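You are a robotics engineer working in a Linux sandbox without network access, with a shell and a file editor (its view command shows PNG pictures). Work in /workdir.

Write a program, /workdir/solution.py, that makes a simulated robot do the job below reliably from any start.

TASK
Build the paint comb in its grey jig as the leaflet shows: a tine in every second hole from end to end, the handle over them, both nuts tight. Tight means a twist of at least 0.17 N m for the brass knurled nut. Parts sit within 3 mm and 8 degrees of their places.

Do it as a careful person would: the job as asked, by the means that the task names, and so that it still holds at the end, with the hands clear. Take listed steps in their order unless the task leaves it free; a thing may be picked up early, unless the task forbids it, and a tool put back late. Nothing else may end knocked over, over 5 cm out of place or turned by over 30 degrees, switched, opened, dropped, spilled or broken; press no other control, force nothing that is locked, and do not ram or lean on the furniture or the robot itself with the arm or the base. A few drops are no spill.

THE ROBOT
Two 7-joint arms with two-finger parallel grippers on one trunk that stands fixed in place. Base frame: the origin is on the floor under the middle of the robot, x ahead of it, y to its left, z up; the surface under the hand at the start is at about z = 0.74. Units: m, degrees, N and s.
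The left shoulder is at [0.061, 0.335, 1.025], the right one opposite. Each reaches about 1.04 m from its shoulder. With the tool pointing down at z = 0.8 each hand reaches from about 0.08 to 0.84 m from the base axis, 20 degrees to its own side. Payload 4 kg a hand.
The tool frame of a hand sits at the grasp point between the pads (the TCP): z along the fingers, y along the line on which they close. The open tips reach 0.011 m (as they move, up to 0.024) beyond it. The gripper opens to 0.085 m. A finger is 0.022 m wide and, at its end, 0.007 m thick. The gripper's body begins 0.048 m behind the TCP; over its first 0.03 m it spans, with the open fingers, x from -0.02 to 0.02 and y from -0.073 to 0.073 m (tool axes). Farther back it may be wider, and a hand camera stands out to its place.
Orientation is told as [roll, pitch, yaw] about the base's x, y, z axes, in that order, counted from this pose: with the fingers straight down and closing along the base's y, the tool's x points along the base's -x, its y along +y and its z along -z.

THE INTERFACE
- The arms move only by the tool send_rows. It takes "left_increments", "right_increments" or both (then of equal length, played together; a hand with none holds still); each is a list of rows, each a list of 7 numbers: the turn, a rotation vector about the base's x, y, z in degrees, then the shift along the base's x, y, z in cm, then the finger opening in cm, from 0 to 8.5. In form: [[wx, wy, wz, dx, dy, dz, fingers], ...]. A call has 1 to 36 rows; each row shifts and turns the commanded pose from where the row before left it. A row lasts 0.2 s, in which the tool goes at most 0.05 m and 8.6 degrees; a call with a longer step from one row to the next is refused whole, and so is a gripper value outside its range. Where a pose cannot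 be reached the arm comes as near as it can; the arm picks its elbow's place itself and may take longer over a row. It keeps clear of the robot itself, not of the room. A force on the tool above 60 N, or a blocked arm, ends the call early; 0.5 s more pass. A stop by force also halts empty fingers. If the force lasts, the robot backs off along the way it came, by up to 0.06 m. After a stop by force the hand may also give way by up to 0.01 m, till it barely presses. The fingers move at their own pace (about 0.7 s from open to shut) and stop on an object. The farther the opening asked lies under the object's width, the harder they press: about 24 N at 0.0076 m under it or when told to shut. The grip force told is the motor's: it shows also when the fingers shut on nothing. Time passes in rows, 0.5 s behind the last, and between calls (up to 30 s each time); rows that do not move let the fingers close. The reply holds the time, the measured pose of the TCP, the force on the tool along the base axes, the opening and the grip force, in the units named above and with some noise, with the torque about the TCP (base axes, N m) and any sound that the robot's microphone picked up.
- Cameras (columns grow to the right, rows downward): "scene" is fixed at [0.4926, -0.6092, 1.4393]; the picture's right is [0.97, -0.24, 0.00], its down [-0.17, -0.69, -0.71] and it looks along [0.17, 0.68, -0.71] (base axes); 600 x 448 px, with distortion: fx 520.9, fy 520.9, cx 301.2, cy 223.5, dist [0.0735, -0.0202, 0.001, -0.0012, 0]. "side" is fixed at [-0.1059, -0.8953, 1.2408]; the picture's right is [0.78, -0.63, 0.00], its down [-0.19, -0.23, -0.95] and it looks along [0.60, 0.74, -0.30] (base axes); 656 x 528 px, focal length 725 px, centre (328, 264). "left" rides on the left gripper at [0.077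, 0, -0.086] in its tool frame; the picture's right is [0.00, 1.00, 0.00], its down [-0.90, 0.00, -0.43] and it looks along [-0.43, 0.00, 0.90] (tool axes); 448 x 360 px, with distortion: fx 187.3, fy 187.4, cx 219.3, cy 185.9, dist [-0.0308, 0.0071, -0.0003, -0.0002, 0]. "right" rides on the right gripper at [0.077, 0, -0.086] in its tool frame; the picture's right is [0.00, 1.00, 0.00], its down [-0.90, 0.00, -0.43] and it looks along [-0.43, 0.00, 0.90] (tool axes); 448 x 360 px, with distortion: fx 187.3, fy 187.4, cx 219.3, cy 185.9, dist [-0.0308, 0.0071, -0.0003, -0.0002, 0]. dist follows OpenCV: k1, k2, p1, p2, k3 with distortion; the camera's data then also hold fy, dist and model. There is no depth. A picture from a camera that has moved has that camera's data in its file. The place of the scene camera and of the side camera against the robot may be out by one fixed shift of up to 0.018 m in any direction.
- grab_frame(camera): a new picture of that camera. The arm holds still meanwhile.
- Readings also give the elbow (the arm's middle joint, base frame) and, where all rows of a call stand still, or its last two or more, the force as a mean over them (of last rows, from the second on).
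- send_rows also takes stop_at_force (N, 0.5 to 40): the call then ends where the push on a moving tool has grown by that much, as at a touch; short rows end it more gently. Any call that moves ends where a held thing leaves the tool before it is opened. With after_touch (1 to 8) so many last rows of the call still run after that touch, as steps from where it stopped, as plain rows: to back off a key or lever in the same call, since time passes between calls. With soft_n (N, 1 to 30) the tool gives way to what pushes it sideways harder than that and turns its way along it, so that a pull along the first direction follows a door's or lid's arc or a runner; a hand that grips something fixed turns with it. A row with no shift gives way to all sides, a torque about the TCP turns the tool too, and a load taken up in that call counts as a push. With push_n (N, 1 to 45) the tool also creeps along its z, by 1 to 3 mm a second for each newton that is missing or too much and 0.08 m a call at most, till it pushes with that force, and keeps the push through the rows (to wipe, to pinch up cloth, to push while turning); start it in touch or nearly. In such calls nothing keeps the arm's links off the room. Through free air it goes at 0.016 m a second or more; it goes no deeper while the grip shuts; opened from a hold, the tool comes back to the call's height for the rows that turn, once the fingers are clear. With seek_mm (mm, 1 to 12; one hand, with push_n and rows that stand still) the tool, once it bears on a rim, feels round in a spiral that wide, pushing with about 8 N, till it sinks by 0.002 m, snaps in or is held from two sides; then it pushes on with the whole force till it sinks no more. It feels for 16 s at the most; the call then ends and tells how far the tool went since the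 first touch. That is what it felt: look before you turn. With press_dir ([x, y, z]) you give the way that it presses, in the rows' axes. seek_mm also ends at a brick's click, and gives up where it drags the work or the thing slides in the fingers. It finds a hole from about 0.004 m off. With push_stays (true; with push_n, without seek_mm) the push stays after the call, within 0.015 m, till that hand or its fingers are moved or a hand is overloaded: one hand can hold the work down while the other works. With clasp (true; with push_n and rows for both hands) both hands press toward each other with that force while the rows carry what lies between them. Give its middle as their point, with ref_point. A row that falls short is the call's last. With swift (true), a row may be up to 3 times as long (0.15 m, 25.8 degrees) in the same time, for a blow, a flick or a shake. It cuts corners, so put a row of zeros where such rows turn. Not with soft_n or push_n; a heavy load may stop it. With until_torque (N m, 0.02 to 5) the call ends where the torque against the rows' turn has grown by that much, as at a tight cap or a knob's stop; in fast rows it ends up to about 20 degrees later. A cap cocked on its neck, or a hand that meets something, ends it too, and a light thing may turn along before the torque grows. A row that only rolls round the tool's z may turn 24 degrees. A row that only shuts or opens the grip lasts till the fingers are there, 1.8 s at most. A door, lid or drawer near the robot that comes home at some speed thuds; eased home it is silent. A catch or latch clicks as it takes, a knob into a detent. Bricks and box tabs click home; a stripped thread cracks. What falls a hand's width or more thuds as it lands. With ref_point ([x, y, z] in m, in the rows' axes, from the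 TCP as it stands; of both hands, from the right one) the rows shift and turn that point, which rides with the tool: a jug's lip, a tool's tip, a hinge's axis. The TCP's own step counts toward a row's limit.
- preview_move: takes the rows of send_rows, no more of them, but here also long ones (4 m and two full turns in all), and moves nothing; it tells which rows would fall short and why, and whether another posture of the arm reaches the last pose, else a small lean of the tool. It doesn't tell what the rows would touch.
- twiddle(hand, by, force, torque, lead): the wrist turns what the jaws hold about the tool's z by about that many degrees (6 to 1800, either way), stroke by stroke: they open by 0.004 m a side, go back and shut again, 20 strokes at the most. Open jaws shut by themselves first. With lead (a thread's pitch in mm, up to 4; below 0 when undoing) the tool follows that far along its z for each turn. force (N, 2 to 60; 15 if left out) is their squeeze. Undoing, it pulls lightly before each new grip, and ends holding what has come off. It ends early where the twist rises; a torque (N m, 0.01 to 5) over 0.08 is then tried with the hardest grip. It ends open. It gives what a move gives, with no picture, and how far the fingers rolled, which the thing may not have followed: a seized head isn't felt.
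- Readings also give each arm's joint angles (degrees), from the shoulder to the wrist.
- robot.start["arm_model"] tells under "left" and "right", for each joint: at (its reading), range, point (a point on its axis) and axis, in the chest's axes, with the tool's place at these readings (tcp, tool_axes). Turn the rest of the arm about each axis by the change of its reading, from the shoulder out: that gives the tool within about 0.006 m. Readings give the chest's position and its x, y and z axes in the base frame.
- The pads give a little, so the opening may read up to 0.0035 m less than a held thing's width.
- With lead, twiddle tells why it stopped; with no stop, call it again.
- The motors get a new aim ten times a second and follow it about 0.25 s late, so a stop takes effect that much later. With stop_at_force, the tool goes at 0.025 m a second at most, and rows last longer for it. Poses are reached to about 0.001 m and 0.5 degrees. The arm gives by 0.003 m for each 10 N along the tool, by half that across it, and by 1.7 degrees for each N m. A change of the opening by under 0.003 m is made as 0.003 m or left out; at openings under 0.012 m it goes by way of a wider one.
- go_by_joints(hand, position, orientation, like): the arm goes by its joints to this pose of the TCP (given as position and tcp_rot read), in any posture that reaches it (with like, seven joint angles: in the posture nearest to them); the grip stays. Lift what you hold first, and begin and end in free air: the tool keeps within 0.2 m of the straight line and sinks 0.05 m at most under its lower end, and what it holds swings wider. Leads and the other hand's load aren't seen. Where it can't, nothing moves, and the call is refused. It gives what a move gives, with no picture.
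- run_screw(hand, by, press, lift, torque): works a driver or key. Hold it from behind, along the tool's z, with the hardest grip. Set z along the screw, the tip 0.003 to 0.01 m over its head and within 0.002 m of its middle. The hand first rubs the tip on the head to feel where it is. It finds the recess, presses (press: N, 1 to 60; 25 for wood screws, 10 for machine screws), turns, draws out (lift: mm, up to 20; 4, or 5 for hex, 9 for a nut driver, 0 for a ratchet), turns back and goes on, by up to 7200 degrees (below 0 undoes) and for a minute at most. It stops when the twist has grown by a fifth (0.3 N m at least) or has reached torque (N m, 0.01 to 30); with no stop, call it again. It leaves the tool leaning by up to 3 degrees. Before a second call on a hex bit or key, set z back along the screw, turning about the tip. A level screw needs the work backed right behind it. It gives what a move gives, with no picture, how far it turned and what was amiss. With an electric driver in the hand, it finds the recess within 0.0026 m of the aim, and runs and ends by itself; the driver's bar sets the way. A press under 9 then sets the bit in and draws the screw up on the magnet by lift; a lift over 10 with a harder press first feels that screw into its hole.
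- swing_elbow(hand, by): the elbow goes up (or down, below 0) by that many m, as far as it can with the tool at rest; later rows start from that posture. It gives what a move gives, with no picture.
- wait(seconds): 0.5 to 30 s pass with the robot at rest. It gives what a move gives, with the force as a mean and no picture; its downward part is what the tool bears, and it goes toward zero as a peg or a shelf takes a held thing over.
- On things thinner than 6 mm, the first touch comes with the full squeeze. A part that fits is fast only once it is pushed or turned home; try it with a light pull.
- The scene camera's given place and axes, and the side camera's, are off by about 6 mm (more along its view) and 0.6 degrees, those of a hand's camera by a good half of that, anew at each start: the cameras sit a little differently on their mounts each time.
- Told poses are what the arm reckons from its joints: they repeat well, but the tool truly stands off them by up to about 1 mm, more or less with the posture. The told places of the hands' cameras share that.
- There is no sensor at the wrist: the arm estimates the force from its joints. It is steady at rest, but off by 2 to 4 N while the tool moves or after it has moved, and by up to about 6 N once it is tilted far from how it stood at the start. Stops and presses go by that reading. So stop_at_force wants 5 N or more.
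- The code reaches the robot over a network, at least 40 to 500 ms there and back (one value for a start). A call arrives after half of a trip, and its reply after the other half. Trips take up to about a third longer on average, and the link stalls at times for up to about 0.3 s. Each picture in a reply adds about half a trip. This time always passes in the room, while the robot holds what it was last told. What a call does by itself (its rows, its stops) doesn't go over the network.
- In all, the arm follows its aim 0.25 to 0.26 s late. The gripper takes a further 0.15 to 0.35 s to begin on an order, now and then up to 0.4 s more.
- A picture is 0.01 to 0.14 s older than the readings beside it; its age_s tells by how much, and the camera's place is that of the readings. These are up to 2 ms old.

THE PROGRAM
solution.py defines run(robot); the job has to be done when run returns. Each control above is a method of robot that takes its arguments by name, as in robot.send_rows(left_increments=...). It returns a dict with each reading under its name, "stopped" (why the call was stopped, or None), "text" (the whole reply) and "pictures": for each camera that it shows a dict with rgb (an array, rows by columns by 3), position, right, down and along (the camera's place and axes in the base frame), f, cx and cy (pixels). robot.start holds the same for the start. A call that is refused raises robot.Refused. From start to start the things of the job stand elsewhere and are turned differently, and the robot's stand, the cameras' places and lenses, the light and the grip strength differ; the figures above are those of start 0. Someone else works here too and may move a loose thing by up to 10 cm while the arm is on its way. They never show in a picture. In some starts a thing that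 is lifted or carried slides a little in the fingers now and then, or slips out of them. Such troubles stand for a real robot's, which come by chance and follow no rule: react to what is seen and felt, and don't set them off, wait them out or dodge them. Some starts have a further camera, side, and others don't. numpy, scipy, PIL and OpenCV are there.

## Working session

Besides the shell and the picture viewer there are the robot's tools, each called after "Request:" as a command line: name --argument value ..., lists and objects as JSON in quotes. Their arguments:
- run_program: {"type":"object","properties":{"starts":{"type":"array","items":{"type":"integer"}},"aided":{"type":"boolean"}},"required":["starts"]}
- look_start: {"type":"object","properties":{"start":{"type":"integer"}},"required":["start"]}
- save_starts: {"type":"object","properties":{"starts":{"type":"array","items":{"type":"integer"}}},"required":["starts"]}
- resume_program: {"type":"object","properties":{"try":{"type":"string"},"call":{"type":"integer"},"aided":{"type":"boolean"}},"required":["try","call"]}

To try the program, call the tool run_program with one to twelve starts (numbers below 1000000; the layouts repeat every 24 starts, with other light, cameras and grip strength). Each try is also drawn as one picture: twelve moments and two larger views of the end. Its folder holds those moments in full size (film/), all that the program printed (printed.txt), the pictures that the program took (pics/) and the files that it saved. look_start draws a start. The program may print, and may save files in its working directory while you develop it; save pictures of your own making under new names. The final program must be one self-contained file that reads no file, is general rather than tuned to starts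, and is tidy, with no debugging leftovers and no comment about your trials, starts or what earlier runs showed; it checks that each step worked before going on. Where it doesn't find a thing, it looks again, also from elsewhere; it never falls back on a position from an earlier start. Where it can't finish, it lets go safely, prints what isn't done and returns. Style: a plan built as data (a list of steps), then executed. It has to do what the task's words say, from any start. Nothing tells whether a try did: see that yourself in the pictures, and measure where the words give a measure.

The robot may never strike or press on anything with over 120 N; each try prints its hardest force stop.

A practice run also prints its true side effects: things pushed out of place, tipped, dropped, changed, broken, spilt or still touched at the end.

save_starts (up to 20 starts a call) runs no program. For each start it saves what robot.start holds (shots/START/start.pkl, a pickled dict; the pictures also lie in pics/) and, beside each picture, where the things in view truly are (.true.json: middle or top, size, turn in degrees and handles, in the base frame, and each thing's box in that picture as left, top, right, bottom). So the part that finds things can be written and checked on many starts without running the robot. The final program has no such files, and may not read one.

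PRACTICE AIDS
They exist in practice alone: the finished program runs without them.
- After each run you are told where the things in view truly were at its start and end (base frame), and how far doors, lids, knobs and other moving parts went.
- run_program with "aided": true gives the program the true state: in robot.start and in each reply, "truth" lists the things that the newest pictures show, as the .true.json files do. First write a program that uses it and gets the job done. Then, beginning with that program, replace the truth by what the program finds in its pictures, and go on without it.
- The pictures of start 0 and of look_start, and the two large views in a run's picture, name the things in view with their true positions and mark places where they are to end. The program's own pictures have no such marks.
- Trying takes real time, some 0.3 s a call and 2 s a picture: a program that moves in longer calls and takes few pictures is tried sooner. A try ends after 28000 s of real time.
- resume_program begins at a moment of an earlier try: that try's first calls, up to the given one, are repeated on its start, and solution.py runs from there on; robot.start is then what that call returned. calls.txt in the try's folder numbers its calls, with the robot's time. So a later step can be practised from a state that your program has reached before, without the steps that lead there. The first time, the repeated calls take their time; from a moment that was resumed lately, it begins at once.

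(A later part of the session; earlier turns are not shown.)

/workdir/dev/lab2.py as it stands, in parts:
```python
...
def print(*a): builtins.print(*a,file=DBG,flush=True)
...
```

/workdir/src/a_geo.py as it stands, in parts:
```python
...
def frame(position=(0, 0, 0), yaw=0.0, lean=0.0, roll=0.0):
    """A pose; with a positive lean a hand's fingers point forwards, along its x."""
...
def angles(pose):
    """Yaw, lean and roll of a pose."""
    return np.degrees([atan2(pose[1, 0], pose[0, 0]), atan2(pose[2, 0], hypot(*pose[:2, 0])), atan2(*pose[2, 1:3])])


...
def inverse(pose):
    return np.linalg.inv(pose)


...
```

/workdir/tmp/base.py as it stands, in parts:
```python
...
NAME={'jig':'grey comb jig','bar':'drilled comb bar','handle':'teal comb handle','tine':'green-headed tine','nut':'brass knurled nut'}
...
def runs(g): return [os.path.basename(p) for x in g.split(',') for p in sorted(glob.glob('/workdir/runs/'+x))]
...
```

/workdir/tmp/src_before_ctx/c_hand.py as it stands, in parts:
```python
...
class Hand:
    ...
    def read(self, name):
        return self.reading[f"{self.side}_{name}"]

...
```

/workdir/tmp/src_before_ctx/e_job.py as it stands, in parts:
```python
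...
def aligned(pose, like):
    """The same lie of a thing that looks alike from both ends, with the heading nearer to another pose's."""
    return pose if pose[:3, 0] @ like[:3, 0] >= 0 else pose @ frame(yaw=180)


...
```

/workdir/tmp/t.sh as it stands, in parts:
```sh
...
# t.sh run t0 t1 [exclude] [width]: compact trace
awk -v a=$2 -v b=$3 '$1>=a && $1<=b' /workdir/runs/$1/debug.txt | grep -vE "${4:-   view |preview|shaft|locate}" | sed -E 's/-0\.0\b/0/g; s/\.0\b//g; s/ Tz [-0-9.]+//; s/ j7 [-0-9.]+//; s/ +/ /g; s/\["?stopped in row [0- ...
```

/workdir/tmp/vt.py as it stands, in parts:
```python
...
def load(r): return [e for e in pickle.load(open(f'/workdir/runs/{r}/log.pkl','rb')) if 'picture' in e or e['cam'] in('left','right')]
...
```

View /workdir/tmp/a.png

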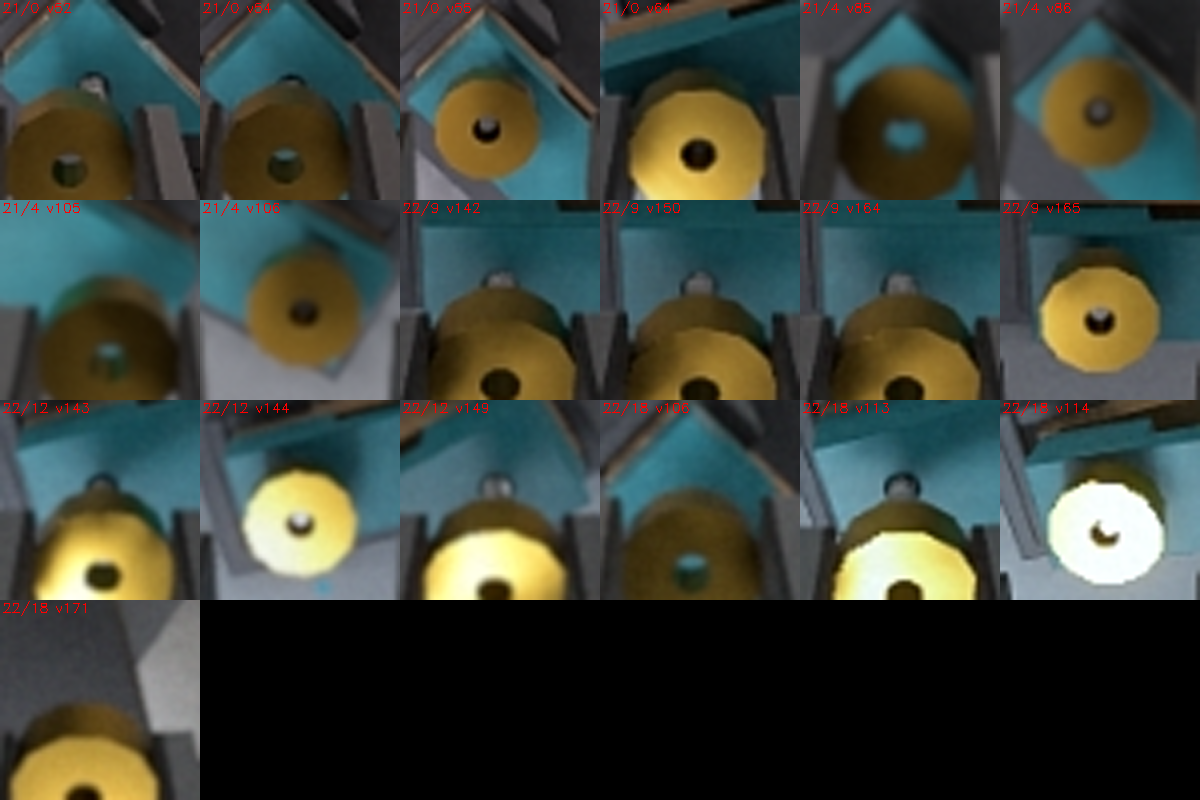

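```bash
cd /workdir; cat > tmp/hb.py <<'E'
exec(open('/workdir/tmp/base.py').read())
for r in runs('020*,021*,022*'):
    try: L=load(r)
    except Exception as x: continue
    out=[]
    for e in L:
        T={t['name']:t for t in e.get('truth') or []}
        if NAME['bar'] in T and NAME['handle'] in T and 'nut' in e['step']:
            b,h=T[NAME['bar']],T[NAME['handle']]
            B=frame(b['centre'],b['yaw']); H=aligned(frame(h['centre'],h['yaw']),B); o=inverse(B)@H
            s='%.0f,%.0f,%.1f'%(o[0,3]*1e3,o[1,3]*1e3,angles(o)[0])
            if not out or out[-1]!=s: out.append(s)
    if out: print(r,' | '.join(out[:12]))
print(b)
E
python tmp/hb.py; grep -h "sunk nut" runs/02[012]*/debug.txt | awk '{print $5}' | tr '\n' ' '; echo; grep -hE "aim nut|sunk nut|work \(" runs/022_start18/debug.txt | tail -22 | cut -c1-160
```

```text
020_start1 -78,133,17.0 | 1,0,-0.0 | 0,1,-0.0 | -1,1,-0.0 | -1,0,-0.0 | -1,1,-0.0 | -1,0,-0.0 | -1,1,-0.0 | 0,0,-0.0 | -1,0,-0.0 | 0,0,-0.0 | -1,1,-0.0
020_start12 88,165,59.0 | -420,-50,-3.0
020_start14 -57,154,35.0 | 1,1,-0.0 | 0,1,-0.0 | 1,0,-0.0 | 1,1,-0.0 | 0,1,-0.0 | 1,1,-0.0 | 1,-1,-0.0 | 0,0,-0.0
020_start15 27,-164,34.0 | -244,-48,-81.0
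020_start18 4,128,43.0 | -385,-25,-58.0
020_start2 -14,137,-6.0
020_start30 -12,-133,30.0 | -225,-236,-35.0 | -226,-236,-35.0
020_start7 -73,189,-23.0 | 0,0,0.0 | 1,0,0.0 | 0,0,0.0 | 1,0,0.0 | 1,-1,-1.0 | 1,0,0.0 | 0,0,0.0 | 1,0,0.0 | 0,0,0.0 | 1,-1,0.0 | 1,-1,-1.0
020_start8 -28,88,-24.0 | 0,-0,-0.0 | -1,0,0.0 | -1,0,-0.0 | 0,0,-0.0 | 0,1,0.0 | 1,-0,-0.0 | 1,1,-0.0 | 2,2,-0.0 | 0,1,0.0 | 0,1,-0.0
020_start9 31,130,11.0 | -365,3,-79.0
021_start0 -117,-134,17.0 | 0,-1,0.0 | -2,-3,0.0 | 0,0,0.0 | -1,1,0.0 | 0,0,0.0 | 0,1,0.0 | 0,0,0.0 | -1,0,0.0 | 0,0,0.0 | 0,1,0.0 | -1,1,0.0
021_start4 54,-235,-39.0 | 0,0,0.0 | -1,1,0.0 | 0,0,0.0 | -1,1,0.0 | 0,1,0.0 | -1,1,0.0 | 0,1,0.0 | 0,0,0.0 | 0,1,0.0 | 0,0,0.0 | 0,1,0.0
022_start12 88,165,59.0 | 0,0,-0.0 | 0,1,-0.0
022_start18 4,128,43.0 | 0,1,-0.0 | -4,-1,-1.0 | -4,-2,-1.0 | -4,-2,-2.0 | -4,-1,-1.0 | -3,-1,-1.0 | -3,-2,-1.0 | 1,0,-0.0 | 1,1,-0.0 | 0,1,-0.0
022_start2 -14,137,-6.0
022_start21 -34,245,75.0
022_start5 -5,-198,5.0
022_start9 31,130,11.0 | 0,-1,-0.0 | 0,0,-0.0
{'name': 'drilled comb bar', 'centre': [0.677, 0.251, 0.815], 'size': [0.22, 0.028, 0.047], 'yaw': -90.0, 'tilt': 0, 'foot_top_z': [0.792, 0.839]}
3.9 3.4 -2.6 4.1 -1.9 1.2 0.4 4.3 -2.0 -2.1 -0.9 -0.5 -1.2 2.2 0.1 -2.9 -0.2 -0.3 0.4 -2.9 -6.2 -6.4 -6.3 -6.2 -6.3 -6.1 -5.7 -0.1 1.0 
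1262.7 #672 sunk nut -6.4
1277.0 #680 work (677.3 50.8 792.0|-89.9 0.0 0.0) 0.92 0.93 (0.6 1.4 0.0|-1.9 0.0 0.0)
1277.0 #680 work (677.4 50.7 792.0|-90.0 0.0 0.0) 0.93 0.92 (-2.4 -1.6 0.0|0.2 0.0 0.0)
1277.0 #680 work (677.3 50.8 792.0|-90.0 0.0 0.0) 0.92 0.93 (-0.0 0.0 0.0|-0.0 0.0 0.0)
1310.2 #698 work (677.9 50.0 792.0|-89.8 0.0 0.0) 0.73 0.81 (0.7 0.5 0.0|0.2 0.0 0.0)
1311.8 #699 aim nut 0 off (-0.4 -1.0 12.0|-0.2 0.0 -0.1)
1322.2 #702 sunk nut -6.3
1337.3 #711 work (677.4 50.6 792.0|-90.0 0.0 0.0) 0.95 1.0 (-0.6 -0.5 0.0|2.0 0.0 0.0)
1337.3 #711 work (677.4 50.6 792.0|-90.0 0.0 0.0) 0.96 1.0 (-0.6 -0.5 0.0|-0.2 0.0 0.0)
1337.3 #711 work (677.4 50.6 792.0|-90.0 0.0 0.0) 0.96 1.0 (-0.0 0.0 0.0|-0.0 0.0 0.0)
1371.1 #729 work (677.5 50.0 792.0|-89.9 0.0 0.0) 0.73 0.79 (0.6 0.1 0.0|0.1 0.0 0.0)
1372.7 #730 aim nut 0 off (-1.0 0.2 13.9|-0.0 0.0 0.1)
1382.9 #733 sunk nut -6.2
1396.5 #741 work (677.2 50.8 792.0|-89.9 0.0 0.0) 0.95 0.98 (-0.8 -0.3 0.0|2.1 0.0 0.0)
1396.5 #741 work (677.2 50.8 792.0|-89.9 0.0 0.0) 0.97 0.98 (-0.9 -0.2 0.0|0.0 0.0 0.0)
1396.5 #741 work (677.2 50.9 792.0|-89.9 0.0 0.0) 0.97 0.98 (-0.0 0.0 0.0|0.0 0.0 0.0)
1429.7 #759 work (677.5 50.4 792.0|-89.9 0.0 0.0) 0.69 0.81 (0.4 0.2 0.0|0.0 0.0 0.0)
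1431.3 #760 aim nut 0 off (-0.8 0.0 13.7|-0.1 -0.0 0.1)
1440.7 #763 sunk nut -6.3
1454.8 #771 work (676.7 50.7 792.0|-89.9 0.0 0.0) 0.91 0.96 (-0.3 -0.8 0.0|-1.9 0.0 0.0)
1454.8 #771 work (676.7 50.8 792.0|-89.9 0.0 0.0) 0.93 0.96 (-0.3 -0.8 0.0|-0.1 0.0 0.0)
1454.8 #771 work (676.7 50.8 792.0|-89.9 0.0 0.0) 0.93 0.96 (-0.0 0.0 0.0|0.0 0.0 0.0)
```

```bash
cd /workdir; for r in 021_start0 021_start4 022_start9 022_start12 022_start18; do echo "== $r"; grep -E -A5 "aim nut" runs/$r/debug.txt | grep -vE '   view|^--' | awk '/aim nut/{p=1} p{print} /sunk nut/{p=0}' | sed -E 's/-0\.0\b/0/g; s/ Tz [-0-9.]+//; s/ j7 [-0-9.]+//; s/ +/ /g; s/\["?stopped in row ([0-9]+) \([a-z]+ hand\): the force on the tool ch.*/STOP\1/' | cut -c1-190 | head -16; done
```

```text
== 021_start0
 315.5 #195 aim nut 0 off (-0.5 0.2 13.3|0.2 -0.3 -0.1)
 317.9 #196 r 10 (630.4 141.5 868.8|-134.4 -10.7 -0.1) e[0.4 0.5 11.8 0.1 -0.2 -0.1] F [0.1, 0.3, 1.0] w 0.024 22.6 8 STOP9
 319.5 #197 r 6 (630.5 141.5 868.8|-134.4 -10.7 -0.1) e[0.5 0.5 11.8 0.1 -0.2 -0.1] F [-0.2, 0.1, 1.5] w 0.024 22.4 8 STOP5
 324.9 #198 r 4 (627.5 144.1 861.7|-134.4 -10.6 0.4) e[-2.5 3.1 -7.3 0.1 -0.1 0.4] F [-0.35, -0.5, 7.06] w 0.024 22.4 [the right tool went since the first touch: [-0.0034, 0.0024, -0.007], s
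 324.9 #198 sunk nut -1.2
 376.6 #228 aim nut 0 off (0 0.4 12.3|-0.3 -0.2 0.4)
 379.1 #229 l 10 (630.5 143.9 861.4|164.2 -0.4 0.1) e[-0.5 -0.1 8.4 -0.3 -0.4 0.1] F [-1.2, -0.2, 0.9] w 0.024 20.9 8 STOP10
 380.6 #230 l 5 (631.5 144.1 861.7|164.7 -0.2 0.2) e[0.5 0.1 8.7 0.2 -0.2 0.2] F [-0.8, 0.0, 0.4] w 0.024 21.3 8 STOP5
 380.6 #230 sunk nut 2.2
 583.9 #318 aim nut 0 off (-0.3 0.9 13.6|0.3 -0.1 -0.1)
 586.8 #319 r 10 (627.4 -44.9 858.8|-149.9 0 -0.1) e[0.4 0.1 5.8 0.1 0 -0.1] F [0.7, -0.6, 0.6] w 0.0244 21.9 8 STOP10
 588.2 #320 r 3 (627.4 -44.9 858.8|-149.9 0 -0.1) e[0.4 0.1 5.8 0.1 0 -0.1] F [0.5, -0.8, 0.8] w 0.0244 21.8 8 STOP3
 588.2 #320 sunk nut 0.1
== 021_start4
 575.4 #298 aim nut 0 off (-0.1 -0.5 14.2|0.2 0 0.0)
 578.3 #299 r 10 (726.8 192.3 867.1|-135.9 -30.6 0.1) e[1.8 1.3 10.1 0.1 -0.6 0.1] F [0.9, 1.9, 8.3] w 0.0241 20.6 8 
 583.0 #300 r 4 (724.1 189.7 859.8|-135.7 -30.5 -0.1) e[-0.9 -1.3 2.8 0.3 -0.5 -0.1] F [1.12, 1.45, 8.39] w 0.0241 20.3 [the right tool went since the first touch: [-0.0029, -0.0026, -0.0073
 583.0 #300 sunk nut -2.9
 812.4 #378 aim nut 0 off (0.6 0.1 12.6|0.0 -0.1 -0.1)
 815.2 #379 r 10 (723.5 3.8 861.2|-150.3 -10.3 -0.1) e[0.5 -0.2 6.2 -0.3 -0.3 -0.1] F [1.3, 1.3, 7.5] w 0.0245 20.1 8 
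 815.2 #379 sunk nut -0.2
== 022_start9
 734.8 #430 aim nut 0 off (0.6 0.3 13.4|-0.4 -0.1 0.3)
 737.5 #431 l 10 (677.8 345.6 852.8|179.3 0 0.3) e[-0.2 0.6 -0.2 -0.2 0 0.3] F [0.3, -1.4, -0.4] w 0.024 28.3 8 
 737.5 #431 sunk nut -6.1
 790.0 #460 aim nut 0 off (-1.0 0.3 12.8|-0.6 -0.1 0.2)
 792.7 #461 l 10 (679.7 345.8 853.0|179.1 -0.1 0.3) e[0.7 0.8 0.0 -0.4 -0.1 0.3] F [1.4, -0.5, -0.3] w 0.0247 28.7 8 
 792.7 #461 sunk nut -5.7
 872.7 #505 aim nut 0 off (0.1 0.8 12.4|0.1 0.0 0.4)
 875.5 #506 l 10 (677.6 345.0 858.5|179.8 0 0.3) e[-0.4 0 6.5 0.3 0 0.3] F [0.0, -0.3, -0.4] w 0.0245 26.6 8 STOP10
 877.0 #507 l 4 (677.7 344.9 858.4|179.3 0.2 -0.1) e[-0.3 -0.1 6.4 -0.2 0.2 -0.1] F [-0.2, -0.2, -0.3] w 0.0245 26.9 8 STOP4
 877.0 #507 sunk nut -0.1
 940.5 #544 aim nut 0 off (0.2 -0.9 12.7|0.3 0.0 0.2)
 943.3 #545 l 10 (676.2 157.5 861.2|165.2 -5.1 0.2) e[0.2 -0.5 7.2 0.2 -0.1 0.2] F [0.7, 0.4, 0.7] w 0.0245 26.5 8 STOP10
 945.0 #546 l 4 (676.1 157.5 861.2|165.2 -5.1 0.3) e[0.1 -0.5 7.2 0.2 -0.1 0.3] F [0.6, 0.4, 0.9] w 0.0245 26.3 8 STOP4
 945.0 #546 sunk nut 1.0
== 022_start12
 797.0 #456 aim nut 0 off (-0.3 -0.5 14.4|-0.7 0.4 0.1)
 799.5 #457 l 10 (627.0 193.4 865.2|164.5 -9.1 -0.2) e[0.0 0.4 9.2 -0.5 0.4 -0.2] F [0.9, 1.9, -2.9] w 0.0248 38.6 8 STOP9
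 801.6 #458 l 5 (627.0 193.8 861.4|165.1 -9.9 0.5) e[0.0 0.8 5.4 0.1 -0.4 0.5] F [1.6, 1.4, 0.1] w 0.0248 38.7 8 STOP5
 803.1 #459 l 3 (627.2 193.6 861.3|165.2 -9.6 0.0) e[0.2 0.6 5.3 0.2 -0.1 0.0] F [1.1, 2.8, 1.0] w 0.0248 38.7 8 STOP3
 803.1 #459 sunk nut -0.3
 838.1 #480 aim nut 0 off (0.4 0 13.2|-0.4 -0.1 -0.1)
 841.3 #481 l 10 (629.8 3.3 853.6|149.6 -0.1 -0.2) e[-0.2 0.3 0.6 -0.4 -0.1 -0.2] F [1.7, 0.8, -1.9] w 0.0392 0.1 8 
 841.3 #481 DROP nut row 8 (628.9 3.9 827.2|149.6 -0.1 -0.2)
 841.3 #481 SETBACK set the second nut on its stud the nut slipped out of the fingers
 846.1 #482 l 21 (555.2 -15.4 889.4|15.4 0 -0.2) e[-0.8 -0.4 -0.6 0.4 0 -0.2] F [1.58, 0.48, -2.89] w 0.0848 0.0 
== 022_start18
 619.5 #349 aim nut 0 off (-0.3 -0.4 13.0|-0.2 -0.2 -0.1)
 621.2 #350 r 5 (676.4 143.6 864.1|-135.2 -15.5 -0.1) e[-0.6 0.6 9.1 -0.2 0.0 -0.1] F [-0.6, 0.5, 0.7] w 0.04 0.0 8 
 621.2 #350 DROP nut row 2 (677.5 144.8 836.2|-135.2 -0.2 -0.1)
 621.2 #350 SETBACK set the first nut on its stud the nut slipped out of the fingers
 626.1 #351 r 21 (409.9 -481.1 1020.7|164.2 -0.1 0.2) e[-0.1 -1.1 0.7 -0.3 -0.1 0.2] F [-1.36, -0.61, 0.52] w 0.04 0.1 
 630.4 #352 l 18 (612.3 109.3 889.7|27.8 0.2 0.1) e[1.3 -0.7 -0.3 -0.2 0.2 0.1] F [0.32, -0.37, 1.26] w 0.0852 0.1 
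 662.5 #371 aim nut 0 off (-0.3 0.8 13.2|0 0.0 0.2)
 664.9 #372 l 10 (679.6 141.7 865.4|165.1 0.1 0.2) e[0.6 -0.3 11.4 0.1 0.1 0.2] F [0.0, 0.9, 0.2] w 0.024 33.6 8 STOP9
 666.6 #373 l 6 (679.5 141.7 865.4|165.1 0.1 0.2) e[0.5 -0.3 11.4 0.1 0.1 0.2] F [0.7, 0.9, 0.7] w 0.024 33.7 8 STOP5
 674.5 #374 l 4 (677.9 139.9 859.9|165.0 -0.3 0.6) e[-1.1 -2.1 -5.1 0.0 -0.3 0.6] F [-0.39, 1.14, 7.45] w 0.024 34.5 [the left tool went since the first touch: [-0.0015, -0.0016, -0.0057], s
 674.5 #374 sunk nut 0.4
1144.9 #610 aim nut 0 off (0.1 -0.8 14.0|0.4 0.1 0.0)
1147.2 #611 l 10 (679.4 143.4 865.3|165.3 0.3 0.0) e[0.4 0.4 11.3 0.3 0.3 0.0] F [-0.1, 1.7, 0.4] w 0.0252 36.9 8 STOP8
1149.1 #612 l 6 (678.9 143.3 856.7|164.8 -0.3 -0.2) e[-0.1 0.3 2.7 -0.2 -0.3 -0.2] F [-0.5, 2.0, 2.6] w 0.0252 36.8 8 
1149.1 #612 sunk nut -2.9
1193.9 #639 aim nut 0 off (-0.1 -0.6 11.4|0.2 0.0 -0.1)
```

```bash
cd /workdir; cat tmp/sv.py | head -20; grep -E "work \(|   view (5[0-5]|8[3-6])$|sighted nut|held nut" runs/021_start0/debug.txt | awk '$1>285 && $1<400' | cut -c1-150;  grep -E "work \(|   view (5[0-5]|8[3-6])$|sighted nut|held nut" runs/021_start4/debug.txt | awk '$1>530 && $1<600' | cut -c1-150; python tmp/sv.py 2 1.5 021_start0:52,54 021_start4:85,86
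```

```text
# sv.py cols scale run:views ...   (views: a,b,c or a-b)
exec(open('/workdir/tmp/vt.py').read())
ims=[]
for a in sys.argv[3:]:
    r,vs=a.split(':'); L=load(r); idx=[]
    for p in vs.split(','):
        idx+=list(range(int(p.split('-')[0]),int(p.split('-')[1])+1)) if '-' in p[1:] else [int(p)]
    for i in idx:
        if i<len(L): e=L[i]; ims.append(draw(mkview(e),[it for it in e['items'] if float(it[2][:4])>.3],float(sys.argv[2]),label=f"{r[-7:]} v{i} t{e['t']:.0f}"))
cv2.imwrite('/workdir/tmp/a.png',grid(ims,int(sys.argv[1])))
 292.4 #179    view 50
 292.4 #179 sighted nut (680.5 -244.9 749.0|-165.0 0.0 -0.0) 0.93 off (0.2 0.3 0.0|-0.0 -0.0 -0.0)
 297.6 #183    view 51
 297.6 #183 sighted nut (680.4 -244.7 749.0|-165.0 -0.0 -0.0) 0.98 off (0.1 -0.3 0.0|-0.0 0.0 -0.0)
 307.8 #190    view 52
 307.8 #190 held nut (-0.0 0.3 4.7|-0.0 -0.0 -0.0) 0.67 abs (0.7 0.3 -25.5|-0.0 10.4 0.0)
 307.8 #190 work (631.6 48.8 792.0|-88.9 0.0 0.0) 0.79 0.22 (0.8 4.7 0.0|1.0 0.0 0.0)
 310.6 #192    view 53
 310.6 #192 held nut (0.7 -0.0 4.0|0.0 0.0 -0.0) 0.72 abs (1.5 -0.0 -26.0|0.0 10.4 -0.0)
 310.6 #192 work (628.8 50.3 792.0|-90.1 0.0 0.0) 0.86 1.0 (-0.8 1.8 0.0|1.9 0.0 0.0)
 310.6 #192 work (628.8 50.3 792.0|-90.0 0.0 0.0) 0.89 1.0 (-0.7 1.8 0.0|-0.1 0.0 0.0)
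 310.6 #192 work (628.8 50.4 792.0|-90.1 0.0 0.0) 0.88 1.0 (-0.0 0.0 0.0|0.0 0.0 0.0)
 314.1 #194    view 54
 314.1 #194 held nut (-0.0 -0.0 4.8|0.0 -0.0 -0.0) 0.85 abs (0.6 -0.0 -25.3|0.0 10.4 -0.0)
 314.1 #194 work (632.2 47.9 792.0|-89.0 0.0 0.0) 0.8 0.17 (2.4 3.4 0.0|1.1 0.0 0.0)
 331.1 #203    view 55
 331.1 #203 work (634.5 50.0 792.0|-89.4 0.0 0.0) 0.67 0.0 (-0.2 1.1 0.0|0.1 0.0 0.0)
 365.1 #218 sighted nut (627.7 143.6 832.7|165.0 0.0 0.0) 0.88 off (-0.0 0.8 0.0|0.0 0.0 0.0)
 371.3 #223 sighted nut (627.7 143.7 832.7|165.0 0.0 0.0) 0.85 off (-0.0 -0.1 0.0|-0.0 0.0 0.0)
 375.1 #227 held nut (0.0 0.5 -0.3|0.0 -0.0 -0.0) 0.91 abs (-0.1 0.5 -26.8|-0.0 0.1 -0.0)
 375.1 #227 work (628.0 49.0 792.0|-88.8 0.0 0.0) 0.48 0.36 (0.9 -6.5 0.0|0.6 0.0 0.0)
 385.1 #235 work (627.7 49.5 792.0|-89.9 0.0 0.0) 0.63 0.82 (0.5 -3.0 0.0|0.6 0.0 0.0)
 556.1 #287    view 83
 556.1 #287 sighted nut (665.0 -264.7 749.0|-165.0 -0.0 0.0) 1.0 off (0.3 -0.3 0.1|-0.0 -0.0 -0.0)
 562.4 #291    view 84
 562.4 #291 sighted nut (664.8 -265.0 749.0|-165.0 -0.0 0.0) 0.93 off (0.2 0.1 0.1|-0.0 -0.0 -0.0)
 570.5 #295    view 85
 570.5 #295 held nut (0.0 0.4 -0.2|0.0 0.0 0.0) 1.0 abs (10.4 0.4 -28.5|-0.0 29.9 0.0)
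 570.5 #295 work (727.3 100.3 792.0|-91.1 0.0 0.0) 0.74 0.0 (-1.4 -0.7 0.0|-1.1 0.0 0.0)
 589.7 #305    view 86
 589.7 #305 work (727.7 100.0 792.0|-90.5 0.0 0.0) 0.5 0.0 (0.3 0.4 0.0|0.6 0.0 0.0)
```

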